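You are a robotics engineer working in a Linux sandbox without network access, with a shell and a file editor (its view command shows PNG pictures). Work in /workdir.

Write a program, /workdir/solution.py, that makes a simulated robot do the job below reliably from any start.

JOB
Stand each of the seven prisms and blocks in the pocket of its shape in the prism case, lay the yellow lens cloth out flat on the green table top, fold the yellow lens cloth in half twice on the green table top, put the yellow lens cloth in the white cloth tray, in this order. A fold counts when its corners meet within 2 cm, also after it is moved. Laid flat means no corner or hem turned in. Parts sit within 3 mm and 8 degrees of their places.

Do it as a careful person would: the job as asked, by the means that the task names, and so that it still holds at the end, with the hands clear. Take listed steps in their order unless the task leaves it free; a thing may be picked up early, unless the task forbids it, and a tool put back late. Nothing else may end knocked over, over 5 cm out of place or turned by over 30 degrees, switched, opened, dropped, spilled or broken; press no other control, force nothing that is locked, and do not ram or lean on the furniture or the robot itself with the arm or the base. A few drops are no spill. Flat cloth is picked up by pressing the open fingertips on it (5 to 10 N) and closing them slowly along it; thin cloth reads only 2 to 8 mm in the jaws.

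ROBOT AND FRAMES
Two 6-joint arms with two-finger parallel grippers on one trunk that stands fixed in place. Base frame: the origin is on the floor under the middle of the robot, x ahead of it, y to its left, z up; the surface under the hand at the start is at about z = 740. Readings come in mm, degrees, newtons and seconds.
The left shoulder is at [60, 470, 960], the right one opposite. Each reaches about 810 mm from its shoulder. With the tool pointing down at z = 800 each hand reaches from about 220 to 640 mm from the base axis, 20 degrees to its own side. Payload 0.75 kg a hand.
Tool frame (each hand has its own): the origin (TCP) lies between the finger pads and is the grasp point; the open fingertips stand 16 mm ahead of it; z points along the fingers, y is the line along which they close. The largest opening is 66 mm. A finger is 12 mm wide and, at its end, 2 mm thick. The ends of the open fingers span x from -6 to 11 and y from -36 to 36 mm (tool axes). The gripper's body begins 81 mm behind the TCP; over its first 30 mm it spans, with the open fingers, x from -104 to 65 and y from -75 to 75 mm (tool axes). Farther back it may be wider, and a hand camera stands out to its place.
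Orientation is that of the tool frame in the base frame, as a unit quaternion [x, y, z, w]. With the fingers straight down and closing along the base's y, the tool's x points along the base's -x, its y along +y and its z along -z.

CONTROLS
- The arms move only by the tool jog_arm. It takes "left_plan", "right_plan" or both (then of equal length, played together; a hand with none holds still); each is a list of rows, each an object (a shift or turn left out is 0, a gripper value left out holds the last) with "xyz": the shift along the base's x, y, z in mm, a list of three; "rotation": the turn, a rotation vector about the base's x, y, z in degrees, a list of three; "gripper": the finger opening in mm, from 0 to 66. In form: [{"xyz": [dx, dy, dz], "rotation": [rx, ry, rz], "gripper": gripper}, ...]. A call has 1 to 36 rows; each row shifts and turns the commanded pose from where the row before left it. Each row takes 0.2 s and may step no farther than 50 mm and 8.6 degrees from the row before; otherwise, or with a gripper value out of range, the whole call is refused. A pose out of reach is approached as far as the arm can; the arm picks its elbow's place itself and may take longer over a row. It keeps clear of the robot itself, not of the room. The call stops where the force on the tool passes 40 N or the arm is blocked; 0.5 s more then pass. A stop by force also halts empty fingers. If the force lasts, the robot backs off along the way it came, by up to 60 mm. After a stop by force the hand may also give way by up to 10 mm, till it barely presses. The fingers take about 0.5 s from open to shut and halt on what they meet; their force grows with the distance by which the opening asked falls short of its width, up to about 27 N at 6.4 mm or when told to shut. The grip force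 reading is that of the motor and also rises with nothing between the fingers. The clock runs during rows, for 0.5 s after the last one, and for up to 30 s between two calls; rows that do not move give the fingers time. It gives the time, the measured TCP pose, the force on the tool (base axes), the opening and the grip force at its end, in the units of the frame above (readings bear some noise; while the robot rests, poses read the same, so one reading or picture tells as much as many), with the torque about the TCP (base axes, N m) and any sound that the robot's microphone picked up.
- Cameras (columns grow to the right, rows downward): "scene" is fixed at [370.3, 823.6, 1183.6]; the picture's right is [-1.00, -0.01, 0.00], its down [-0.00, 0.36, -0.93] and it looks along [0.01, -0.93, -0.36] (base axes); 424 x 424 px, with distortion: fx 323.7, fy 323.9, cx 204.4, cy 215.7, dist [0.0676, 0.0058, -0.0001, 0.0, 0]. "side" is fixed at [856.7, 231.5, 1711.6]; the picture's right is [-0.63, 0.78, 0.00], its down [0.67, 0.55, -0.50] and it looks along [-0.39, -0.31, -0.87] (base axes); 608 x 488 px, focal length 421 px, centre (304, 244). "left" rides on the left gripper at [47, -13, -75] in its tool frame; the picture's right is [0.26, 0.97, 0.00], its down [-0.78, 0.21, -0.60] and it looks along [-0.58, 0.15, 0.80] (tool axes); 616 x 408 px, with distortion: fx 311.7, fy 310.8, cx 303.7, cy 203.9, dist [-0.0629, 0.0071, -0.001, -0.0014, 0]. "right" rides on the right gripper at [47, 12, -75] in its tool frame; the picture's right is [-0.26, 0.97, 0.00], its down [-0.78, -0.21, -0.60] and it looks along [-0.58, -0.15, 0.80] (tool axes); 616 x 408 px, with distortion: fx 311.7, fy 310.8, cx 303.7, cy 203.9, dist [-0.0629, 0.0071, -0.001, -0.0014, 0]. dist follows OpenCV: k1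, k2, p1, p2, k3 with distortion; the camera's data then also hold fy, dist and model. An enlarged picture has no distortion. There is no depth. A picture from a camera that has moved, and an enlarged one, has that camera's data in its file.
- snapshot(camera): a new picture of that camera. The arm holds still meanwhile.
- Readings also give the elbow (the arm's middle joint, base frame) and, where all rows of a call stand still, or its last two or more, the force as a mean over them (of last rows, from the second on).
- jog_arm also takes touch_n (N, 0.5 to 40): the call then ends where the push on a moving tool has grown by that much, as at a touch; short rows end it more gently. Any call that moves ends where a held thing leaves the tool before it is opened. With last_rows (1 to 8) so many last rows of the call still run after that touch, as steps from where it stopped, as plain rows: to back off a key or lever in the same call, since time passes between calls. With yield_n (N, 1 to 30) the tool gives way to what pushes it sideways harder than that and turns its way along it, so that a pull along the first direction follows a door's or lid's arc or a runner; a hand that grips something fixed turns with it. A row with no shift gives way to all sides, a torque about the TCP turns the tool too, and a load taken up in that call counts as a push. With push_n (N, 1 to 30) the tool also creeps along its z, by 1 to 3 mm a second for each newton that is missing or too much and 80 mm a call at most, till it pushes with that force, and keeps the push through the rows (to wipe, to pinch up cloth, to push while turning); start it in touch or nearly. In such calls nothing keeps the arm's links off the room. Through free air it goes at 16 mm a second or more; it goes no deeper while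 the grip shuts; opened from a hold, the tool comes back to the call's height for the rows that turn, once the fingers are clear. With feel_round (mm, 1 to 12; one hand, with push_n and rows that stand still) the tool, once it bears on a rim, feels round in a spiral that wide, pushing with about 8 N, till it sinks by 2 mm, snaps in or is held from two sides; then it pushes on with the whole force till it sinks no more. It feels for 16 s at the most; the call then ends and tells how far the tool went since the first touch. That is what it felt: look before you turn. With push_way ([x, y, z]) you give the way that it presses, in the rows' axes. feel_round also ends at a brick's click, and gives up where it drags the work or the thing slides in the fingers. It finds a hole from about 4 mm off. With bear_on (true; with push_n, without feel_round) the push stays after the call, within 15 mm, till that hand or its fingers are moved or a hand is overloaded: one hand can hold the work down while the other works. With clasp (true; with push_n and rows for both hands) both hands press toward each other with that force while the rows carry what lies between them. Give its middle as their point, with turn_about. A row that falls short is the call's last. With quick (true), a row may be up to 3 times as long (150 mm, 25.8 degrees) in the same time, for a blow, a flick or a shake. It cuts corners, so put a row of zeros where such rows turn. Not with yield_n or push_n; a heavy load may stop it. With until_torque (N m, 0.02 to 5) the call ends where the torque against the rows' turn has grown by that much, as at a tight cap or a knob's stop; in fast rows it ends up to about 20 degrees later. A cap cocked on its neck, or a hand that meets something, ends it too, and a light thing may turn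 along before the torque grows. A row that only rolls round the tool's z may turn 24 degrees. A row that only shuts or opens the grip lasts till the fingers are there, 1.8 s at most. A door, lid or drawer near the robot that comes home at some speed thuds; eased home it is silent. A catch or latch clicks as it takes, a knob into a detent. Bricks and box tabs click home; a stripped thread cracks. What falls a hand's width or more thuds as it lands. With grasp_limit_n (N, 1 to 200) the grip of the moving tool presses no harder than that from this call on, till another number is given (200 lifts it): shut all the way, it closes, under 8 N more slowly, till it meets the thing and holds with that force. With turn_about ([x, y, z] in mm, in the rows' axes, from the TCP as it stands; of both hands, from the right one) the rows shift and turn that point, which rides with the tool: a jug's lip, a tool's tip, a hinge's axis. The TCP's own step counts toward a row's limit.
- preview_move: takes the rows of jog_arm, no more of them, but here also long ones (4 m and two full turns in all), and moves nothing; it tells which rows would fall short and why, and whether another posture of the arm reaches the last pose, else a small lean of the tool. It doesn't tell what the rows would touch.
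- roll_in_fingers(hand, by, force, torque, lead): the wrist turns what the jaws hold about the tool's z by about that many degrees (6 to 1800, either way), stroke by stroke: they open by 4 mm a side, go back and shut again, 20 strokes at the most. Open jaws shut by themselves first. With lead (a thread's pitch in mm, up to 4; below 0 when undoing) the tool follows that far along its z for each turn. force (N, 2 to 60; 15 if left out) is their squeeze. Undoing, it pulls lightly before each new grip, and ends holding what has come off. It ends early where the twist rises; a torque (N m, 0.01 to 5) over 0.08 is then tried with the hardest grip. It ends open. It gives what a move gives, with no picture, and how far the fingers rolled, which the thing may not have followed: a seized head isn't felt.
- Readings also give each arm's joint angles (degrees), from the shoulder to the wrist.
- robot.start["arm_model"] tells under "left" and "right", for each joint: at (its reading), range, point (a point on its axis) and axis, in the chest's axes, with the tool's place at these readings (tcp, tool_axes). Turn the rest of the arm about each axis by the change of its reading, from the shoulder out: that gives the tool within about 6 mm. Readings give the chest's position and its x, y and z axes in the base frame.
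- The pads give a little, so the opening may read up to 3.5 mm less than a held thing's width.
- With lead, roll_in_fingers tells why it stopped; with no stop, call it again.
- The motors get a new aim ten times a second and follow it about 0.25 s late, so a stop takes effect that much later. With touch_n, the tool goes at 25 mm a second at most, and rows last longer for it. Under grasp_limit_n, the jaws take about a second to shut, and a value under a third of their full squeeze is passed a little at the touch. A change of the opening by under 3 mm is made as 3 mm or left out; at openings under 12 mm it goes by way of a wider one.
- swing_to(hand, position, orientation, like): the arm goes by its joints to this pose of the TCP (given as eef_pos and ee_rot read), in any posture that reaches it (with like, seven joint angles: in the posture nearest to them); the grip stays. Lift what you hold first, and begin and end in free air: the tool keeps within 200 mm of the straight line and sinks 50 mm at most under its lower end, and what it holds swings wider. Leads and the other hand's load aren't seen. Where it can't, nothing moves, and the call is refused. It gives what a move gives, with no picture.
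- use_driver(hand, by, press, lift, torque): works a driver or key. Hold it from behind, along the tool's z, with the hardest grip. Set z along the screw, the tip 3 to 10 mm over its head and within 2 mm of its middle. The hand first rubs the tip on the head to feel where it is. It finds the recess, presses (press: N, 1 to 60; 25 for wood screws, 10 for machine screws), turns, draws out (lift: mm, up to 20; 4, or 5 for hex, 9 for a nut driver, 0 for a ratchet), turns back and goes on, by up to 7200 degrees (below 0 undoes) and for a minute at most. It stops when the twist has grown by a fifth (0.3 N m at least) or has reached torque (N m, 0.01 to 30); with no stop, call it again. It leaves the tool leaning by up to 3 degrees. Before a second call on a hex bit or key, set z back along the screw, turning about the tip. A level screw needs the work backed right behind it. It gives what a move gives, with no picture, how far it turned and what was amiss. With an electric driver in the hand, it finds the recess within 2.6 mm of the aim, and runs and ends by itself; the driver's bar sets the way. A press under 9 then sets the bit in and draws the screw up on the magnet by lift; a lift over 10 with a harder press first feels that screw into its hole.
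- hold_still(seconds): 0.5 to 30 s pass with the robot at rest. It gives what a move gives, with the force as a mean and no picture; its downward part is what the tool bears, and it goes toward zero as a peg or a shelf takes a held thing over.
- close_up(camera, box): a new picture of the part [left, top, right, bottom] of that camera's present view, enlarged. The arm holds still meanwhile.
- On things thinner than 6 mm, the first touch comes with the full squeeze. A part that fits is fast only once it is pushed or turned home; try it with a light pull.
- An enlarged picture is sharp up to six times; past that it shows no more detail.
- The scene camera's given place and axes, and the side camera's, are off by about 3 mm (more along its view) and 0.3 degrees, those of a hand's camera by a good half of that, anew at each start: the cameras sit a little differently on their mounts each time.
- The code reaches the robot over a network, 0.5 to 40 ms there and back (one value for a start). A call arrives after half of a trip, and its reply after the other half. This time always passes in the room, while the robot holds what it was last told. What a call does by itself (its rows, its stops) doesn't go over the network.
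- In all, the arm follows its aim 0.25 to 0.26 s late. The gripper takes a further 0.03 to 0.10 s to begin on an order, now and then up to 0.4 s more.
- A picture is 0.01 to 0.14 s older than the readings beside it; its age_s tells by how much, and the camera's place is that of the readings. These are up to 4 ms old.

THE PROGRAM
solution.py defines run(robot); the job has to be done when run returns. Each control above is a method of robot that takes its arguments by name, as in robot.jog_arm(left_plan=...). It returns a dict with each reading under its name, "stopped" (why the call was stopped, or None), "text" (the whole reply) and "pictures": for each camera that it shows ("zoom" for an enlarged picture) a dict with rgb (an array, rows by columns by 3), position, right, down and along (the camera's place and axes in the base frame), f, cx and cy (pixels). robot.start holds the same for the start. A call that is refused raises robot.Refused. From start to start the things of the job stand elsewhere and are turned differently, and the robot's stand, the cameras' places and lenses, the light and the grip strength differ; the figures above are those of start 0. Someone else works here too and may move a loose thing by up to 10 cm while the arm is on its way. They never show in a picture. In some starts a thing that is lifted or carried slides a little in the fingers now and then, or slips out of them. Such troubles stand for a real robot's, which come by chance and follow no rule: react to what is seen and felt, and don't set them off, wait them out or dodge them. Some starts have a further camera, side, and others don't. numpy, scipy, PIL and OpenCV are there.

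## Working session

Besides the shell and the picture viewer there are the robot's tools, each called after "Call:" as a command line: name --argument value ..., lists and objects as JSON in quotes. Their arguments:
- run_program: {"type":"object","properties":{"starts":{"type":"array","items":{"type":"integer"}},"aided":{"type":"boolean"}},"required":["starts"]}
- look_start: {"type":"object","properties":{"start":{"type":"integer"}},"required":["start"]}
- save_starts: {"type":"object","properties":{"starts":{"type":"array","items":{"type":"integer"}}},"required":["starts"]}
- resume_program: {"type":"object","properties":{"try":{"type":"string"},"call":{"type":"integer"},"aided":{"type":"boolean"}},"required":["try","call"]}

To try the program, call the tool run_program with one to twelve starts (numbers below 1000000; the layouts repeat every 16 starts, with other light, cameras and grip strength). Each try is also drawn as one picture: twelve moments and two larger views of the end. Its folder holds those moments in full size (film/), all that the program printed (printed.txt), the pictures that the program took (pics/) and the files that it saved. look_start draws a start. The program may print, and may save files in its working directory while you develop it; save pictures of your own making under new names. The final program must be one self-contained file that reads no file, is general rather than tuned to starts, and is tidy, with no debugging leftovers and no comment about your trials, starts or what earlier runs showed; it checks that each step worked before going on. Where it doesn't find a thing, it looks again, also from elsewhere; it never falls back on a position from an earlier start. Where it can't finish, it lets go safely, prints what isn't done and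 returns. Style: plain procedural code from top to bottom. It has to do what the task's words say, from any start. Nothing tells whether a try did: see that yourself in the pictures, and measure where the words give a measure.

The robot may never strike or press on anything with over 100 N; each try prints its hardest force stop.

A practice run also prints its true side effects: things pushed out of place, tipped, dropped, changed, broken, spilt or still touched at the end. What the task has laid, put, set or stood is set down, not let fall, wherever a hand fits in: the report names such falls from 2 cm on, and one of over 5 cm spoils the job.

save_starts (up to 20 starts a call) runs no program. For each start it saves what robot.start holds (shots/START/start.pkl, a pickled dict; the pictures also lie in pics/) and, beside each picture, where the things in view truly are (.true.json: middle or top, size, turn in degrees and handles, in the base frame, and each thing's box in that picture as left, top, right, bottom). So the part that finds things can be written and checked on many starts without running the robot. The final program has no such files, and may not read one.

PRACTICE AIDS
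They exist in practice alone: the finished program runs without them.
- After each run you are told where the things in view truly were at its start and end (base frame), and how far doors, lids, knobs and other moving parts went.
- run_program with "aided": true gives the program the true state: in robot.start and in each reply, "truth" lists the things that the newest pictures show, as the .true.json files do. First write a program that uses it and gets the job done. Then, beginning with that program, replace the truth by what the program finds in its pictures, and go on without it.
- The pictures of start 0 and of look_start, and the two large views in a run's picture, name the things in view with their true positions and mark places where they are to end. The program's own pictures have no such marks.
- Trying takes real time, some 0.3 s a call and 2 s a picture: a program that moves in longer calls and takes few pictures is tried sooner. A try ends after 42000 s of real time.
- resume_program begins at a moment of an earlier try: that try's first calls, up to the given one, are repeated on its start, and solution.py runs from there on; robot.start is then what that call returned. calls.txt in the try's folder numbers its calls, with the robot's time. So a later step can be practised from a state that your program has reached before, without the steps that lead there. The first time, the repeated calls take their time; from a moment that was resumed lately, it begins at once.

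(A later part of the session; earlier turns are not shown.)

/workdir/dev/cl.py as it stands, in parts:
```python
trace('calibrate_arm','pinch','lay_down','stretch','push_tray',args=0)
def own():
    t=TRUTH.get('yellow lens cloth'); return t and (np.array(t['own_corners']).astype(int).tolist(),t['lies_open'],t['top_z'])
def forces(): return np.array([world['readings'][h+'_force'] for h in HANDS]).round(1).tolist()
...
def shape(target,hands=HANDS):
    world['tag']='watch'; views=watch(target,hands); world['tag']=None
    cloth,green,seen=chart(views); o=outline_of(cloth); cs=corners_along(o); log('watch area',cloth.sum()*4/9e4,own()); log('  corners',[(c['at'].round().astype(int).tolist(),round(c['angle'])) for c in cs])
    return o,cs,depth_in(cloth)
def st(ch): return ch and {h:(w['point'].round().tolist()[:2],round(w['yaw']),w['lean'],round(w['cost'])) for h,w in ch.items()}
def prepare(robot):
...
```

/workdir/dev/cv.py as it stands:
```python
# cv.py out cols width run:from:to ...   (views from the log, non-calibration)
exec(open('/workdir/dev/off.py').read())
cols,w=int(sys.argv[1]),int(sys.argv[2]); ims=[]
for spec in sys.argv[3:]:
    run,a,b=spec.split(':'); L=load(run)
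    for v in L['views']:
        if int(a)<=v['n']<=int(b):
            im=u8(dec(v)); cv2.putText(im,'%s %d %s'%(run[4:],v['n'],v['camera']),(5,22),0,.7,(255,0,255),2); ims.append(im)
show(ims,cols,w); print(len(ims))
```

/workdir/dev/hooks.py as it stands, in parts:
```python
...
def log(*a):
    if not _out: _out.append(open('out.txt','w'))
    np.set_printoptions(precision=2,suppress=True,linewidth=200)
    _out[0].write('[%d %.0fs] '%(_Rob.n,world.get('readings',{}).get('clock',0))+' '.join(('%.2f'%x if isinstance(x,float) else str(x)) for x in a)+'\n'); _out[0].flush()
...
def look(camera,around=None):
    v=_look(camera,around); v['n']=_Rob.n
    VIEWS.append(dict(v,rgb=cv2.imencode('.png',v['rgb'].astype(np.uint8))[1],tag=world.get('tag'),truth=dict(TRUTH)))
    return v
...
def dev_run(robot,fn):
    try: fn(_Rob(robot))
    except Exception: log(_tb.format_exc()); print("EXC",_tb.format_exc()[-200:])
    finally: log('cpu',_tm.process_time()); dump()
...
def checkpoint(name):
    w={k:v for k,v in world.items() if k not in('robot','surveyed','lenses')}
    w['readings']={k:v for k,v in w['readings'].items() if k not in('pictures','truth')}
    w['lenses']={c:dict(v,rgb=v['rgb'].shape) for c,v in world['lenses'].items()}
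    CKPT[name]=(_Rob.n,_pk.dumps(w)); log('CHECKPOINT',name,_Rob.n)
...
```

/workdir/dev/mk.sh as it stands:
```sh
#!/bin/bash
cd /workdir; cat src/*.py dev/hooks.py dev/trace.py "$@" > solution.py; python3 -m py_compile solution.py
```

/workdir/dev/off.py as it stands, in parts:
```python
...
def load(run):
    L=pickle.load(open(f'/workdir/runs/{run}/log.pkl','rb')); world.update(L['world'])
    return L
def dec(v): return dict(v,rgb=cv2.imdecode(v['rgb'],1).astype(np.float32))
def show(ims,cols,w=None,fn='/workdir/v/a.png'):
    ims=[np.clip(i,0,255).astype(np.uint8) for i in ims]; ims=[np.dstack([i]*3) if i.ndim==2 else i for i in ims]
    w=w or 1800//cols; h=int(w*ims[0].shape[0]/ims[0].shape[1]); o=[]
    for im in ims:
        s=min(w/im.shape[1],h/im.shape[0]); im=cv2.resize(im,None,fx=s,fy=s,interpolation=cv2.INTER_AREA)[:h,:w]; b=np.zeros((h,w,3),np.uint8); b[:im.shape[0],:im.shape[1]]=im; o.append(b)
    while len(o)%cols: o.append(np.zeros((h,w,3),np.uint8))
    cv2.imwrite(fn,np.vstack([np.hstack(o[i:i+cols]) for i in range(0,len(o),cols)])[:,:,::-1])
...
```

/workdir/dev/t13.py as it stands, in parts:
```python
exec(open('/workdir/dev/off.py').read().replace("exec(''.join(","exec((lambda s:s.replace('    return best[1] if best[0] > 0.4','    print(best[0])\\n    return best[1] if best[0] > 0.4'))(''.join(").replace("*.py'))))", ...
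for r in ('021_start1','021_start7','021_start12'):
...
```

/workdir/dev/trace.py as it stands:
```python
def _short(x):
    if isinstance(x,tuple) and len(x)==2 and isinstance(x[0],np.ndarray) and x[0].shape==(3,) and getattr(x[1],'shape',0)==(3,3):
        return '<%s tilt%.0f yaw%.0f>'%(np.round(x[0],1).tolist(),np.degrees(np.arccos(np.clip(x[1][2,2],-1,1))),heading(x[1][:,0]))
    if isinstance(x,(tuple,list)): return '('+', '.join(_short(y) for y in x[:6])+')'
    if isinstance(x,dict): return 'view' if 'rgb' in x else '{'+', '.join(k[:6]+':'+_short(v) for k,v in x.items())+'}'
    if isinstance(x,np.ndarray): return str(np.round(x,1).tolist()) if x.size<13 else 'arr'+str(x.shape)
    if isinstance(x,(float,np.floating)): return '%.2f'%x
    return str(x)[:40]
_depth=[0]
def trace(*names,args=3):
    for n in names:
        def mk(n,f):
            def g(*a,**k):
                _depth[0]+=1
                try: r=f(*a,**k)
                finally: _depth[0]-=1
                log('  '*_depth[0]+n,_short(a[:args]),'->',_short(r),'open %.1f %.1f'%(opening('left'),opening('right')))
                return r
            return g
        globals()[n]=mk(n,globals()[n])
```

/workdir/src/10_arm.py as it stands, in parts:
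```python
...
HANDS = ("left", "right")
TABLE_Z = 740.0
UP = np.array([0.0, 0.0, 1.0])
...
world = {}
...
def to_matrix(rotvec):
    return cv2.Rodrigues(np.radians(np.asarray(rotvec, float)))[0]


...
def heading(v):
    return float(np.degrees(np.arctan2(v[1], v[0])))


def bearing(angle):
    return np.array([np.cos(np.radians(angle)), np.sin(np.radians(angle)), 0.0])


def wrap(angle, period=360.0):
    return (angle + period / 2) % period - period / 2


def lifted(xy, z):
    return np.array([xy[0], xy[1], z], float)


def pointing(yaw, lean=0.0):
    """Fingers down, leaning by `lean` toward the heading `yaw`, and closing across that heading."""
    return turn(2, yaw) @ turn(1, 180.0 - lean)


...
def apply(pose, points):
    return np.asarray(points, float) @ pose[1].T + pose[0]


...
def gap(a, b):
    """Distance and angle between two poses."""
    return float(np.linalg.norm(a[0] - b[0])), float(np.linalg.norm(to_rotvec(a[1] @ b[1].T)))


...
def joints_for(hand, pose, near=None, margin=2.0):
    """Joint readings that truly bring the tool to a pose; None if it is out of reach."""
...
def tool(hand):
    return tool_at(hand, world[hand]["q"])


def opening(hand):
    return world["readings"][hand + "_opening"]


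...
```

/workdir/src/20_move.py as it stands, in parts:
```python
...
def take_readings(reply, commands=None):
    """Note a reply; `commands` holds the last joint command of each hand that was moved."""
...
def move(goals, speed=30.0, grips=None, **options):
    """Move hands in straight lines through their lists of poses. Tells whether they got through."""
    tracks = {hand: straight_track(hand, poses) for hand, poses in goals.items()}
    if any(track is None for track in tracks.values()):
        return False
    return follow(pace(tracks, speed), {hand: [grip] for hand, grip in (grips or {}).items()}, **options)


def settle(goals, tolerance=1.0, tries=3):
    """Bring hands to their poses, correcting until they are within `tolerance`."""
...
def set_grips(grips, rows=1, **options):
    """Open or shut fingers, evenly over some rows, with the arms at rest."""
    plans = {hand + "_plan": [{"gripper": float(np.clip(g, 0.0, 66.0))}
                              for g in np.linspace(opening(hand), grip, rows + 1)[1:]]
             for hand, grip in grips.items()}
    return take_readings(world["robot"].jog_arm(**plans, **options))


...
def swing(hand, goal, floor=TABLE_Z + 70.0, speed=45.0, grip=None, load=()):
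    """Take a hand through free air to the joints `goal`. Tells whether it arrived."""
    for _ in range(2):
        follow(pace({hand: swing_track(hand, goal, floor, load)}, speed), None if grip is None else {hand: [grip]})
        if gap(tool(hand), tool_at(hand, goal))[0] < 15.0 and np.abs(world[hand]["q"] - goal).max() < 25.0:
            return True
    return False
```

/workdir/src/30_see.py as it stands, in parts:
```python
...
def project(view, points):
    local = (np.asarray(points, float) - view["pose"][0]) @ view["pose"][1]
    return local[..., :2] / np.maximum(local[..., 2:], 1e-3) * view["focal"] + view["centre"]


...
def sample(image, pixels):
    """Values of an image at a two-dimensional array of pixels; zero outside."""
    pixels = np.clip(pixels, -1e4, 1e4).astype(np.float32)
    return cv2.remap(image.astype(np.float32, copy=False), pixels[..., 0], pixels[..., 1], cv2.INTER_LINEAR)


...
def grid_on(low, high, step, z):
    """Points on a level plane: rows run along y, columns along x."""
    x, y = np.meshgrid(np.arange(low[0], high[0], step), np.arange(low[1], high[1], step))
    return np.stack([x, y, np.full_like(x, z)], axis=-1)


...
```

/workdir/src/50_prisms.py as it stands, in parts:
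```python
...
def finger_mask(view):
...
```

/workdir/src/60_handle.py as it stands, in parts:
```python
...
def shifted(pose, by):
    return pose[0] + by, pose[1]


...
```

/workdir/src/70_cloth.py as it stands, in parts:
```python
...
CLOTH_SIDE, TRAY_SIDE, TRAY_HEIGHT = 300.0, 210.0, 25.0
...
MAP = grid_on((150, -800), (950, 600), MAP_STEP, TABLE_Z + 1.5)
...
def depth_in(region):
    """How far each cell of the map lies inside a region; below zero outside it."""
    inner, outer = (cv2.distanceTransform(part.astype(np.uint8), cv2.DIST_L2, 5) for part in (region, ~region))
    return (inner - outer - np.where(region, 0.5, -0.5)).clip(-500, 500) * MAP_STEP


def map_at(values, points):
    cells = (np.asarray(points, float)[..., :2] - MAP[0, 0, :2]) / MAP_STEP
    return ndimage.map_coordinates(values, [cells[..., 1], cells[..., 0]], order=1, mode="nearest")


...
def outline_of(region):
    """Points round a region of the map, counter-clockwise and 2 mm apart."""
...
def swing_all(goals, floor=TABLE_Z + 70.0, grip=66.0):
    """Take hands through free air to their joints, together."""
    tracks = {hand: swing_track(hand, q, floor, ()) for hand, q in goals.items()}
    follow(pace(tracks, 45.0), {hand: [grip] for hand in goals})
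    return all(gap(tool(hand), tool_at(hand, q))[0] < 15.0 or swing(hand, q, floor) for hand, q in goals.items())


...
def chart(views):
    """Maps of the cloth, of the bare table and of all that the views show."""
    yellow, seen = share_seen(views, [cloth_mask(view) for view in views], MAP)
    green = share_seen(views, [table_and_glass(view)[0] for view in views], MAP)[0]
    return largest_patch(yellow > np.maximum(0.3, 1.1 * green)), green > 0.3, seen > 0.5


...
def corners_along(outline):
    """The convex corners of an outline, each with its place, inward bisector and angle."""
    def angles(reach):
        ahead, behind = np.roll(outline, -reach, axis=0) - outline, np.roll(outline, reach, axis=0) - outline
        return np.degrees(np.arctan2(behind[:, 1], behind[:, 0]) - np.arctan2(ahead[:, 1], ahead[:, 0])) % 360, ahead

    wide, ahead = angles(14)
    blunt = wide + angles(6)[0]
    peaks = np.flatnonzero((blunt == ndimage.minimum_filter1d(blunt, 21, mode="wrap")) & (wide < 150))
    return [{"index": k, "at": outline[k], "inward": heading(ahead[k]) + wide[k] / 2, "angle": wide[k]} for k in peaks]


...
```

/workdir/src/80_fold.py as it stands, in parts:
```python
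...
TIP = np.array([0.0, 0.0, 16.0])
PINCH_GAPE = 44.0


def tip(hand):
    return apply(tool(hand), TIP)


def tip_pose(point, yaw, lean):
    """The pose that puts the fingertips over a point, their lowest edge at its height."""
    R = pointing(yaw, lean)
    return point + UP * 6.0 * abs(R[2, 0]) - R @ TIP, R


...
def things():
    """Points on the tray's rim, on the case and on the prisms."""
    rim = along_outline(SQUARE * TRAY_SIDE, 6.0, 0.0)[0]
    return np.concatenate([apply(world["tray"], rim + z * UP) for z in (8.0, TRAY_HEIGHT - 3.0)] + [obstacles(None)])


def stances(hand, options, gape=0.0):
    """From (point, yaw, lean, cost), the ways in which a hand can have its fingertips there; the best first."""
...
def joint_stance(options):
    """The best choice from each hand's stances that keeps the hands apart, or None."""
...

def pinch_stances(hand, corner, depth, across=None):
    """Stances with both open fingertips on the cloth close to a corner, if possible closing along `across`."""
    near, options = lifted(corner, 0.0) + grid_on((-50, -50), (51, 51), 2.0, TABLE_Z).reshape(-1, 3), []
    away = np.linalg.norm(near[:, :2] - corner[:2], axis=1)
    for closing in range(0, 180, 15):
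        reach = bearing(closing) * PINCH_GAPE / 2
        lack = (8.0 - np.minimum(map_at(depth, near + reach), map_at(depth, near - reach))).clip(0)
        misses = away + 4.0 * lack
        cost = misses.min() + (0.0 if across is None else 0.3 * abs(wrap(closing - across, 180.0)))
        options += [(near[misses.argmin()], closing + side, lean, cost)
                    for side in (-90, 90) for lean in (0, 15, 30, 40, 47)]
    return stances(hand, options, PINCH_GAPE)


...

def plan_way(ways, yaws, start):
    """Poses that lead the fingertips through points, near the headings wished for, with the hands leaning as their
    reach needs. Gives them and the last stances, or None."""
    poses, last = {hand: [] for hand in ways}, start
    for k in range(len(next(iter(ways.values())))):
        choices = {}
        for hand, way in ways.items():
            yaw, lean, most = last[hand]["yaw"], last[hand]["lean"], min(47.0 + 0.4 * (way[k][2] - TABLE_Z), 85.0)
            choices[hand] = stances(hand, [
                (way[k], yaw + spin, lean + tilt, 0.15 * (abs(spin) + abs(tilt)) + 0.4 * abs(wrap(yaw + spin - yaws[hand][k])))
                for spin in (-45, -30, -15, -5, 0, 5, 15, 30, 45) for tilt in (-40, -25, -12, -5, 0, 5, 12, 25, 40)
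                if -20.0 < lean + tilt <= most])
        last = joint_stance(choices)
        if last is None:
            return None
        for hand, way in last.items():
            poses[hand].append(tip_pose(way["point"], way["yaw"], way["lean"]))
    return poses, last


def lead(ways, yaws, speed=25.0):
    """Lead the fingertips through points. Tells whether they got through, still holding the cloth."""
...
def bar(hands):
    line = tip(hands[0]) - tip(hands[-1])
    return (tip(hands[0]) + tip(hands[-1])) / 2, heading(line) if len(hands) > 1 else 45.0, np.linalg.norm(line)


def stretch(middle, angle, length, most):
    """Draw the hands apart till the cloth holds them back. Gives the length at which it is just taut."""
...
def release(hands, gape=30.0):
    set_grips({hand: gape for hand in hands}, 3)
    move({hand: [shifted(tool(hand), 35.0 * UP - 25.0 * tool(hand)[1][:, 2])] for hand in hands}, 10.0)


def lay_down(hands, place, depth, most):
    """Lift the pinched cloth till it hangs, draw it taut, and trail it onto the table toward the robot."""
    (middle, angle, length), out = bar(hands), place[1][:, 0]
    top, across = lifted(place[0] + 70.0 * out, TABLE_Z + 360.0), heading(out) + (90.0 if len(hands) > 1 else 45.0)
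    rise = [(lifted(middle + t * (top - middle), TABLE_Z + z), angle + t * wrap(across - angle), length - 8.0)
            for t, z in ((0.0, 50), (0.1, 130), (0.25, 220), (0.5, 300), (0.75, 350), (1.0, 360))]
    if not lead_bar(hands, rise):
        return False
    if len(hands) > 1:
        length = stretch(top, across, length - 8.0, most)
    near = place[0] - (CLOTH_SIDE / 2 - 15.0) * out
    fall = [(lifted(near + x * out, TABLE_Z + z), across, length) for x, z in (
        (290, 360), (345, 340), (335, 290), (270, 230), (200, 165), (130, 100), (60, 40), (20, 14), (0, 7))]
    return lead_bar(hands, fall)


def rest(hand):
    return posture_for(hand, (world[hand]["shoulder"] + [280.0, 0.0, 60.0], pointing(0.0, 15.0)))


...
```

```bash
cd /workdir; cut -c1-250 runs/024*/out.txt
```

```text
[60 107s] {'index': np.int64(98), 'at': array([499.98,  44.57]), 'inward': np.float64(124.13460808214172), 'angle': np.float64(114.11613829955132)}
[70 124s] TRIAL (36, 20, 6, 7.0, 0.0, 0.0) lean 25 open 3.20 1.40 time 7.80 start err [1.14 1.91 1.99] drift [ 2.15  6.01 -0.73] corner-tip [ 17.58  -0.09 -34.86]
[76 135s]     released: corner-tip [ -3.98 -15.4 ] along inward -14.26 angle 86.19
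[76 135s] CHECKPOINT open 76
[87 152s] TRIAL (36, 20, 6, 7.0, 0.0, 0.0) lean 15 open 2.20 2.20 time 7.60 start err [2.66 2.18 3.04] drift [ 3.42  1.58 -3.67] corner-tip [ 29.82  17.73 -32.52]
[93 159s]     released: corner-tip [-5.36 -8.71] along inward -7.76 angle 108.31
[103 170s] TRIAL (36, 20, 6, 7.0, 1.0, 0.0) lean 15 open 1.80 1.80 time 2.80 start err [ 0.39 -0.42 -0.14] drift [ 0.63 15.21 -0.85] corner-tip [ 39.44  10.5  -36.38]
[109 178s]     released: corner-tip [-6.29 -6.2 ] along inward -6.60 angle 112.80
[119 190s] TRIAL (36, 20, 12, 7.0, 0.0, 0.0) lean 15 open 1.40 1.40 time 3.40 start err [ 0.34 -0.01  2.18] drift [ 3.63  2.21 -2.94] corner-tip [ 37.7   21.9  -32.61]
[125 198s]     released: corner-tip [-2.75 -4.57] along inward -4.32 angle 117.18
[135 209s] TRIAL (36, 28, 6, 7.0, 0.0, 0.0) lean 15 open 1.80 1.80 time 3.60 start err [-0.76 -0.61  0.  ] drift [ 2.86  1.36 -0.85] corner-tip [ 43.5   16.29 -34.26]
[141 218s]     released: corner-tip [11.02 -7.7 ] along inward -8.77 angle 114.91
[151 229s] TRIAL (22, 30, 0, 7.0, 0.0, 0.0) lean 15 open 1.80 1.80 time 3.00 start err [ 0.27 -0.1  -0.4 ] drift [ 2.05  2.06 -0.16] corner-tip [ 37.67   1.79 -34.34]
[157 236s]     released: corner-tip [ -8.6  -27.23] along inward -27.39 angle 95.85
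[168 248s] TRIAL (30, 38, 0, 7.0, 0.0, 0.0) lean 15 open 1.80 1.80 time 3.30 start err [1.84 1.63 0.02] drift [ 4.64  4.55 -0.57] corner-tip [ 42.57  -7.61 -32.33]
[174 257s]     released: corner-tip [-10.93 -29.35] along inward -30.98 angle 86.19
[184 270s] TRIAL (36, 20, 25, 7.0, 0.0, 0.0) lean 15 open 0.00 0.00 time 3.60 start err [0.59 0.63 6.83] drift [ 4.7   1.53 -7.5 ] corner-tip [ 40.43  15.26 -35.11]
[197 294s] TRIAL (36, 20, 6, 0.0, 0.0, 0.0) lean 15 open 3.20 2.20 time 12.40 start err [0.32 0.68 0.18] drift [1.98 1.68 0.11] corner-tip [ 25.1  -18.21 -42.55]
[203 302s]     released: corner-tip [-10.04 -13.88] along inward -17.07 angle 107.40
[213 326s] TRIAL (50, 25, 6, 7.0, 0.0, 0.0) lean 15 open 4.30 4.30 time 12.60 start err [0.91 0.81 5.58] drift [-0.77  2.03 -2.71] corner-tip [ 27.06 -30.83 -35.87]
[219 334s]     released: corner-tip [ 16.95 -23.37] along inward -10.52 angle 121.65
[224 342s] STOPPED jog_arm stopped in row 4 (right hand): the force on the tool passed its limit at 44 N (the readings are from after the stop); the commanded pose is now the me
[230 351s] TRIAL (26, 14, 8, 7.0, 0.0, 0.0) lean 15 open 0.00 0.00 time 2.80 start err [ 8.91  4.29 23.93] drift [-4.35 -1.44 -0.05] corner-tip [ 39.65 -13.73 -63.2 ]
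[233 354s] cpu 4.17
```

```bash
cd /workdir; python3 dev/cv.py 5 360 024_start12:60:175
```

```text
36
```

View /workdir/v/a.png

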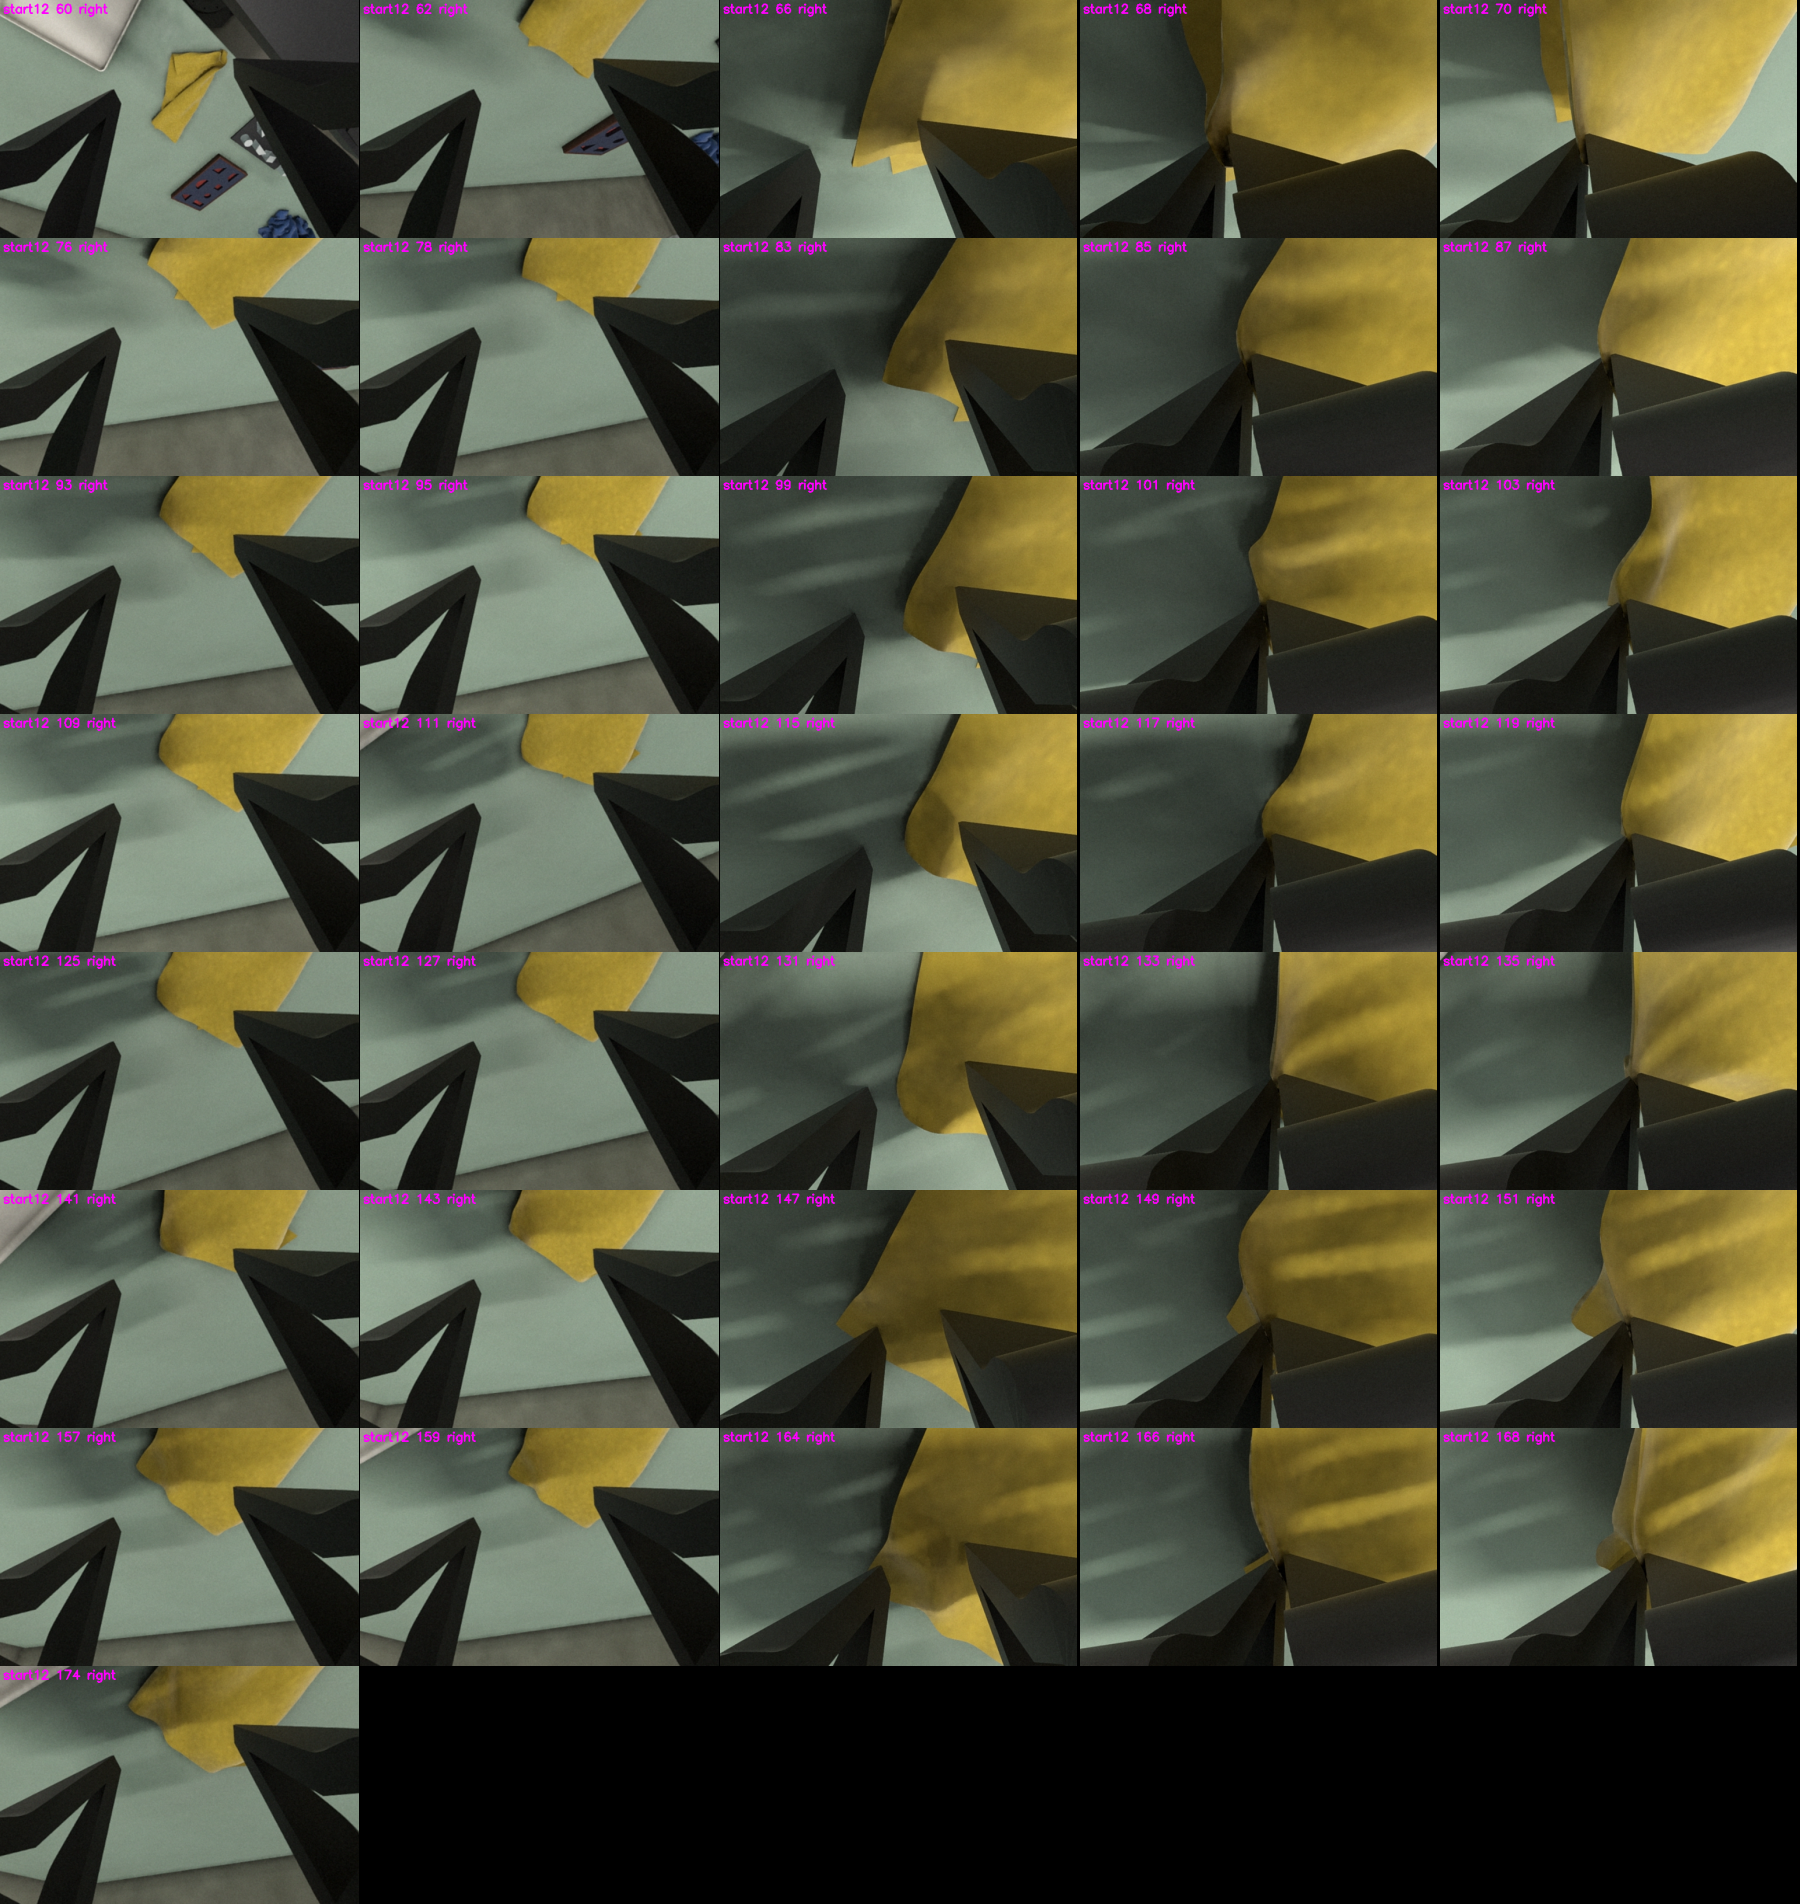

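```bash
cd /workdir; python3 - <<'E'
s=open('src/80_fold.py').read()
s=s.replace("PINCH_GAPE = 44.0\n","PINCH_GAPE, PINCH_DEPTH, PINCH_ROLL = 32.0, 22.0, 6.0\n")
a=s.index('def pinch_stances'); b=s.index('def plan_way')
s=s[:a]+'''def pinch_point(corner, closing):
    """Where the middle between the fingertips goes: one of them on the corner, the other just beside it."""
    aside = np.sin(np.radians(corner["inward"] - closing)) * 12.0 * bearing(closing + 90.0)
    return lifted(corner["at"], TABLE_Z) + aside + (PINCH_DEPTH - PINCH_GAPE / 2) * bearing(closing)


def pinch_stances(hand, corner, across=None):
    """Stances for pinching a corner, if possible closing along `across`."""
    options = []
    for off, side, lean in itertools.product(range(-48, 49, 12), (-90, 90), (0, 15, 30, 40, 47)):
        closing = corner["inward"] + off
        cost = 0.1 * abs(off) + (0.0 if across is None else 0.3 * abs(wrap(closing - across, 180.0)))
        options.append((pinch_point(corner, closing), wrap(closing + side), lean, cost))
    return [dict(way, corner=corner) for way in stances(hand, options, PINCH_GAPE)]


def has_cloth(hand):
    return opening(hand) > 0.8


def pinch_pose(way, height):
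    """A stance's pose at a height, rolled so that the outer fingertip meets the table."""
    closing = way["corner"]["inward"] + wrap(way["yaw"] + 90.0 - way["corner"]["inward"], 180.0)
    R = to_matrix(PINCH_ROLL * bearing(closing - 90.0)) @ pointing(way["yaw"], way["lean"])
    height += 6.0 * abs(R[2, 0]) + PINCH_GAPE / 2 * abs(R[2, 1])
    return pinch_point(way["corner"], closing) + height * UP - R @ TIP, R


def hover(chosen):
    """Hold each hand over its stance, so that its camera has the spot in plain view."""
    goals = {}
    for hand, way in chosen.items():
        back = (35.0 + 60.0 * np.tan(np.radians(way["lean"]))) * bearing(way["yaw"])
        goals[hand] = joints_for(hand, tip_pose(way["point"] + 70.0 * UP - back, way["yaw"], way["lean"]), way["q"], 0.5)
    return all(q is not None for q in goals.values()) and swing_all(goals, TABLE_Z + 65.0)


def sharpened(corner, view):
    """A corner as a close view shows it; None if the cloth's outline is not there."""
    cloth, green, _ = chart([view])
    if not cloth.any():
        return None
    outline = outline_of(cloth)
    free = map_at(depth_in(green), outline) > -8.0
    away = np.linalg.norm(outline - corner["at"], axis=1) + 1e3 * ~free
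    same = [other["index"] for other in corners_along(outline)
            if away[other["index"]] < 22.0 and abs(wrap(other["inward"] - corner["inward"])) < 35.0]
    index = min(same, key=away.__getitem__) if same else away.argmin()
    return dict(corner, at=outline[index]) if away[index] < 25.0 else None


def pinch(chosen):
    """Press the open fingertips on the cloth's corners and close them. Tells whether all hands have got it."""
    def poses(height):
        return {hand: pinch_pose(way, height) for hand, way in chosen.items()}

    if not hover(chosen):
        return False
    for hand, way in chosen.items():
        way["corner"] = sharpened(way["corner"], look(hand))
        world[hand]["stance"] = way
    if any(way["corner"] is None for way in chosen.values()):
        return False
    high, low = poses(45.0), poses(12.0)
    move({hand: [shifted(high[hand], -0.5 * way["lean"] * bearing(way["yaw"])), low[hand]] for hand, way in chosen.items()},
         15.0, {hand: PINCH_GAPE for hand in chosen})
    if not settle(poses(7.0), 1.5, 2) and max(gap(tool(hand), pose)[0] for hand, pose in poses(7.0).items()) > 15.0:
        return False
    move({hand: [pose] for hand, pose in poses(-3.0).items()}, 4.0)
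    rows = [{"gripper": float(g)} for g in np.r_[[PINCH_GAPE] * 2, np.linspace(PINCH_GAPE, 0.0, 8)[1:], 0.0]]
    take_readings(world["robot"].jog_arm(push_n=7.0, push_way=[0, 0, -1], **{hand + "_plan": rows for hand in chosen}))
    if world["readings"]["stopped"]:
        set_grips({hand: 0.0 for hand in chosen})
    return all(has_cloth(hand) for hand in chosen)


'''+s[b:]
s=s.replace('''    top, across = lifted(place[0] + 70.0 * out, TABLE_Z + 360.0), heading(out) + (90.0 if len(hands) > 1 else 45.0)
''','''    top, across = lifted(place[0] + 70.0 * out, TABLE_Z + 360.0), heading(out) + 90.0
''').replace("def lay_down(hands, place, depth, most):","def lay_down(place, most):").replace("(middle, angle, length), out = bar(hands), place[1][:, 0]","(middle, angle, length), out, hands = bar(HANDS), place[1][:, 0], HANDS").replace('''    if len(hands) > 1:
        length = stretch(top, across, length - 8.0, most)''','''    length = stretch(top, across, length - 8.0, most)''')
s=s.replace("def rest(hand):",'''def trail(hand, place):
    """Lift the cloth by one hand till it hangs free, and trail it onto the table as a strip."""
    first, blocked = tip(hand), cKDTree(things()[:, :2])
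    side, best = 1.0 if hand == "left" else -1.0, (np.inf, None)
    for angle, aside in itertools.product(range(-50, 51, 10), range(-120, 121, 30)):
        out, near = bearing(angle), apply(place, [-CLOTH_SIDE / 2 + 30.0, aside, 0.0])
        room = blocked.query((near + np.outer(np.arange(0, 451, 25), out))[:, :2])[0].min()
        reach = np.linalg.norm((near + 450.0 * out - world[hand]["shoulder"])[:2])
        cost = (130.0 - room).clip(0) + 0.5 * max(0.0, reach - 660.0) + 0.2 * abs((near + 150.0 * out)[1])
        best = min(best, (cost, (near, out)), key=lambda option: option[0])
    near, out = best[1]
    top = lifted(near + 400.0 * out, TABLE_Z + 450.0)
    rise = [lifted(first + t * (top - first), TABLE_Z + z) for t, z in ((0, 60), (0, 180), (0.1, 300), (0.3, 420), (0.7, 450))]
    fall = [lifted(near + x * out, TABLE_Z + z) for x, z in (
        (400, 450), (440, 440), (410, 400), (320, 300), (220, 200), (120, 100), (40, 25), (0, 7))]
    return lead({hand: rise + fall}, {hand: [heading(out) - 70.0 * side] * len(rise + fall)}) and (near, out)


def rest(hand):''')
open('src/80_fold.py','w').write(s)
s=open('src/70_cloth.py').read()
s=s.replace('''    blunt = wide + angles(6)[0]
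''','''    fine = angles(6)[0]
    blunt = wide + fine
''').replace('''"angle": wide[k]} for k in peaks]''','''"angle": wide[k],
             "doubt": abs(wide[k] - 92.0) + 0.7 * abs(fine[k] - 98.0)} for k in peaks]''')
open('src/70_cloth.py','w').write(s)
s=open('dev/cl.py').read()
s=s.replace("'push_tray',","'push_tray','trail',").replace("round(c['angle']))","round(c['angle']),round(c['doubt']))").replace("return o,cs,depth_in(cloth)","return o,cs,cloth.sum()*4/9e4")
s+='''
def held():
    T=np.array(TRUTH['yellow lens cloth']['own_corners']); return {h:(int(np.linalg.norm(T-tip(h),axis=1).argmin()),round(np.linalg.norm(T-tip(h),axis=1).min())) for h in HANDS if has_cloth(h) and opening(h)<15}
'''
open('dev/cl.py','w').write(s)
E
cat > dev/e23.py <<'E'
def choose(o,cs,area,known,last):
    for c in cs:
        if any(np.linalg.norm(c['at']-k[:2])<30 for k in known): c['doubt']=min(c['doubt'],30)*0.3
    cands=[]; good=sorted(cs,key=lambda c:c['doubt'])
    for a in good[:3]:
        if a['doubt']>25: continue
        d=np.linalg.norm(o-a['at'],axis=1); extra=[]
        for k in np.flatnonzero((d<290)!=(np.roll(d,1)<290)):
            extra.append({'at':o[k],'inward':heading(o[(k+8)%len(o)]-o[k-8])+90,'doubt':65.,'angle':180})
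        for b in cs+extra:
            dd=np.linalg.norm(a['at']-b['at'])
            if 185<dd<365:
                again=last is not None and all(min(np.linalg.norm(c['at']-l[:2]) for l in last)<45 for c in (a,b))
                cands.append((a['doubt']+min(b['doubt'],60)+0.1*max(0,295-dd)+0.6*max(0,dd-308)+100*again,a,b))
    cands.sort(key=lambda x:x[0]); pick_=None
    if area>0.27 or np.linalg.norm(np.ptp(o,axis=0))>380:
      for s,a,b in cands[:5]:
        for l,r in((a,b),(b,a)):
            ac=heading(l['at']-r['at'])+90
            if abs(wrap(ac-180))>125 or (pick_ and s>pick_[0]): continue
            ch=joint_stance({'left':pinch_stances('left',l,ac),'right':pinch_stances('right',r,ac)})
            t=ch and s+0.2*sum(w['cost'] for w in ch.values())+0.1*abs(wrap(ac-180))
            if ch and (pick_ is None or t<pick_[0]): pick_=(t,ch)
    if pick_ and pick_[0]<130: log('pair cost',pick_[0]); return pick_[1]
    for c in good:
        for h in ('right','left'):
            ch=joint_stance({h:pinch_stances(h,c)})
            if ch: return ch
def main(robot):
    prepare(robot); place=world['place']; known=[]; last=None; out=None; at=world['cloth at']; hands=['right']
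    swing('left',rest('left'))
    for it in range(7):
        o,cs,area=shape(at,hands); checkpoint('w%d'%it)
        if TRUTH['yellow lens cloth']['lies_open']>.97 or it==6: break
        if out is not None:
            k=(o@out[:2]).argmax(); known.append(o[k])
            if len(last)==1 and (o[k]-last[0][:2])@out[:2]>380: known+=last
        ch=choose(o,cs,area,known,last); log('CHOSE',st(ch),[(w['corner']['at'].round().tolist(),round(w['corner']['doubt'])) for w in ch.values()])
        for h in HANDS:
            if h not in ch: swing(h,rest(h))
        known=[]; out=None; last=None
        if pinch(ch):
            if len(ch)==1:
                r=trail(list(ch)[0],place); out=r[1] if r else None
            else: out=place[1][:,0] if lay_down(place,400) else None
            look(list(ch)[0]); log('HELD',held()); last=[tip(h) for h in ch]; at=place[0]+[30,0,0]; hands=HANDS
            known=[tip(h) for h,w in ch.items() if w['corner']['doubt']<10]
        release(list(ch))
def run(robot): dev_run(robot,main)
E
cat > dev/top.py <<'E'
# top.py cols width run...  : top-down crops of every watch, with true corners
exec(open('/workdir/dev/off.py').read())
cols,w=int(sys.argv[1]),int(sys.argv[2]); ims=[]
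for run in sys.argv[3:]:
    L=load(run); groups=[]
    for v in L['views']:
        if v['tag']=='watch':
            if groups and v['n']==groups[-1][-1]['n']+1: groups[-1].append(v)
            else: groups.append([v])
    row=[]
    for g in groups:
        vs=[dec(v) for v in g]; cloth=chart(vs)[0]; P=MAP[cloth][:,:2]; c=(P.min(0)+P.max(0))/2
        G=grid_on(c-230,c+230,1.25,741.5); acc=0; ws=0
        for v in vs[::-1]:
            px=project(v,G); wt=sample(~finger_mask(v),px)[...,None]*(1 if v is vs[-1] else .01); acc=acc+wt*sample(v['rgb'],px); ws=ws+wt
        im=acc/np.maximum(ws,1e-6); m=im.mean(); im=np.ascontiguousarray(((im-m)*1.4+135).clip(0,255).astype(np.uint8).transpose(1,0,2)[::-1,::-1])
        px=lambda p:(int((c[1]+230-p[1])/1.25),int((c[0]+230-p[0])/1.25))
        for k in corners_along(outline_of(cloth)): cv2.circle(im,px(k['at']),7,(0,0,255),1)
        T=g[-1]['truth'].get('yellow lens cloth')
        if T:
            for k,p in enumerate(T['own_corners']): cv2.circle(im,px(p),3,(255,0,0),-1); cv2.putText(im,str(k),(px(p)[0]+6,px(p)[1]),0,.6,(200,0,0),2)
        cv2.putText(im,'%s %d'%(run[9:],g[-1]['n']),(3,20),0,.7,(0,0,0),2); row.append(im)
    while len(row)%cols: row.append(row[0]*0)
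    ims+=row
show(ims,cols,w)
E
dev/mk.sh dev/cl.py dev/e23.py
```

```text
(no output)
```

Call:
run_program --starts '[7,12,13]' --aided true

```text
start 7: the program ran to its end; ended at 284 s after 160 calls; force stops 0; side effects: optics tray was pushed out of place; picture: runs/025_start7/film.png
truly, at the start (base frame, mm): prism case middle [563.0, 272.0, 749.0], turned 98.0 degrees; triangular prism middle [318.0, 314.0, 761.0], turned -59.0 degrees; half round block middle [296.0, 469.0, 761.0], turned -92.0 degrees; right angle prism middle [358.0, 486.0, 761.0], turned -74.0 degrees; oblong block middle [300.0, 374.0, 761.0], turned -44.0 degrees; round rod lens middle [384.0, 281.0, 761.0], turned 101.0 degrees; splitter cube middle [359.0, 429.0, 761.0], turned -64.0 degrees; trapezoid prism middle [365.0, 367.0, 761.0], turned -96.0 degrees; yellow lens cloth middle [584.0, -218.0, 763.0], its own corners [[542.0, -127.0, 741.0], [592.0, -215.0, 740.0], [653.0, -335.0, 741.0], [535.0, -246.0, 741.0]], 20% lying open; green table top top [635.0, 350.0, 740.0], turned -90.0 degrees; white cloth tray inside top [376.0, -202.0, 743.0], turned -100.0 degrees; black pad middle [332.0, 398.0, 743.0], turned -84.0 degrees; white cloth tray middle [376.0, -202.0, 752.0], turned -100.0 degrees
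truly, at the end (base frame, mm): prism case middle [563.0, 272.0, 749.0], turned 98.0 degrees; triangular prism middle [318.0, 314.0, 761.0], turned -59.0 degrees; half round block middle [296.0, 469.0, 761.0], turned -92.0 degrees; right angle prism middle [358.0, 486.0, 761.0], turned -74.0 degrees; oblong block middle [300.0, 374.0, 761.0], turned -44.0 degrees; round rod lens middle [384.0, 281.0, 761.0], turned 101.0 degrees; splitter cube middle [359.0, 429.0, 761.0], turned -64.0 degrees; trapezoid prism middle [365.0, 367.0, 761.0], turned -96.0 degrees; yellow lens cloth middle [373.0, -85.0, 742.0], its own corners [[449.0, -235.0, 741.0], [219.0, -201.0, 738.0], [253.0, 80.0, 741.0], [527.0, 38.0, 742.0]], 90% lying open; green table top top [635.0, 350.0, 740.0], turned -90.0 degrees; white cloth tray inside top [349.0, -372.0, 743.0], turned -100.0 degrees; white cloth tray middle [349.0, -372.0, 752.0], turned -100.0 degrees

start 12: the program ran to its end; ended at 283 s after 149 calls; force stops 0; side effects: none; picture: runs/025_start12/film.png
truly, at the start (base frame, mm): prism case middle [587.0, 369.0, 749.0], turned -179.0 degrees; triangular prism middle [310.0, 313.0, 761.0], turned -63.0 degrees; half round block middle [300.0, 470.0, 761.0], turned -96.0 degrees; right angle prism middle [359.0, 538.0, 758.0], turned 113.0 degrees; oblong block middle [295.0, 407.0, 761.0], turned -81.0 degrees; round rod lens middle [365.0, 305.0, 761.0], turned -88.0 degrees; splitter cube middle [360.0, 425.0, 761.0], turned -68.0 degrees; trapezoid prism middle [361.0, 363.0, 761.0], turned -100.0 degrees; yellow lens cloth middle [609.0, -305.0, 758.0], its own corners [[552.0, -225.0, 741.0], [629.0, -269.0, 741.0], [699.0, -425.0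, 741.0], [553.0, -307.0, 763.0]], 22% lying open; green table top top [635.0, 350.0, 740.0], turned -90.0 degrees; white cloth tray inside top [359.0, -247.0, 743.0], turned -84.0 degrees; white cloth tray middle [359.0, -247.0, 752.0], turned -84.0 degrees; black pad middle [331.0, 396.0, 743.0], turned -88.0 degrees
truly, at the end (base frame, mm): prism case middle [587.0, 369.0, 749.0], turned -179.0 degrees; triangular prism middle [310.0, 313.0, 761.0], turned -63.0 degrees; half round block middle [300.0, 470.0, 761.0], turned -96.0 degrees; right angle prism middle [359.0, 538.0, 758.0], turned 113.0 degrees; oblong block middle [295.0, 407.0, 761.0], turned -81.0 degrees; round rod lens middle [365.0, 305.0, 761.0], turned -88.0 degrees; splitter cube middle [360.0, 425.0, 761.0], turned -68.0 degrees; trapezoid prism middle [361.0, 363.0, 761.0], turned -100.0 degrees; yellow lens cloth middle [364.0, 82.0, 744.0], its own corners [[269.0, 209.0, 741.0], [483.0, 217.0, 745.0], [501.0, -58.0, 741.0], [261.0, -43.0, 759.0]], 75% lying open; green table top top [635.0, 350.0, 740.0], turned -90.0 degrees; white cloth tray inside top [359.0, -247.0, 743.0], turned -84.0 degrees; white cloth tray middle [359.0, -247.0, 752.0], turned -84.0 degrees; black pad middle [331.0, 396.0, 743.0], turned -88.0 degrees

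start 13: the program ran to its end; ended at 247 s after 132 calls; force stops 0; side effects: none; picture: runs/025_start13/film.png
truly, at the start (base frame, mm): prism case middle [589.0, 407.0, 749.0], turned 28.0 degrees; triangular prism middle [302.0, 316.0, 761.0], turned -66.0 degrees; half round block middle [298.0, 473.0, 761.0], turned -99.0 degrees; right angle prism middle [359.0, 509.0, 761.0], turned -39.0 degrees; oblong block middle [294.0, 393.0, 761.0], turned -11.0 degrees; round rod lens middle [385.0, 257.0, 758.0], turned -56.0 degrees; splitter cube middle [365.0, 435.0, 761.0], turned -95.0 degrees; trapezoid prism middle [375.0, 337.0, 761.0], turned -167.0 degrees; yellow lens cloth middle [611.0, -298.0, 755.0], its own corners [[575.0, -217.0, 741.0], [640.0, -278.0, 741.0], [683.0, -424.0, 741.0], [572.0, -355.0, 741.0]], 22% lying open; green table top top [635.0, 350.0, 740.0], turned -90.0 degrees; white cloth tray inside top [368.0, -220.0, 743.0], turned -85.0 degrees; white cloth tray middle [368.0, -220.0, 752.0], turned -85.0 degrees; black pad middle [326.0, 398.0, 743.0], turned -91.0 degrees
truly, at the end (base frame, mm): prism case middle [589.0, 407.0, 749.0], turned 28.0 degrees; triangular prism middle [302.0, 316.0, 761.0], turned -66.0 degrees; half round block middle [298.0, 473.0, 761.0], turned -99.0 degrees; right angle prism middle [359.0, 509.0, 761.0], turned -39.0 degrees; oblong block middle [294.0, 393.0, 761.0], turned -11.0 degrees; round rod lens middle [385.0, 257.0, 758.0], turned -56.0 degrees; splitter cube middle [365.0, 435.0, 761.0], turned -95.0 degrees; trapezoid prism middle [375.0, 337.0, 761.0], turned -167.0 degrees; yellow lens cloth middle [364.0, 79.0, 743.0], its own corners [[263.0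, 194.0, 753.0], [288.0, -86.0, 741.0], [538.0, -7.0, 755.0], [428.0, 256.0, 741.0]], 76% lying open; green table top top [635.0, 350.0, 740.0], turned -90.0 degrees; white cloth tray inside top [368.0, -220.0, 743.0], turned -85.0 degrees; white cloth tray middle [368.0, -220.0, 752.0], turned -85.0 degrees; black pad middle [326.0, 398.0, 743.0], turned -91.0 degrees
```

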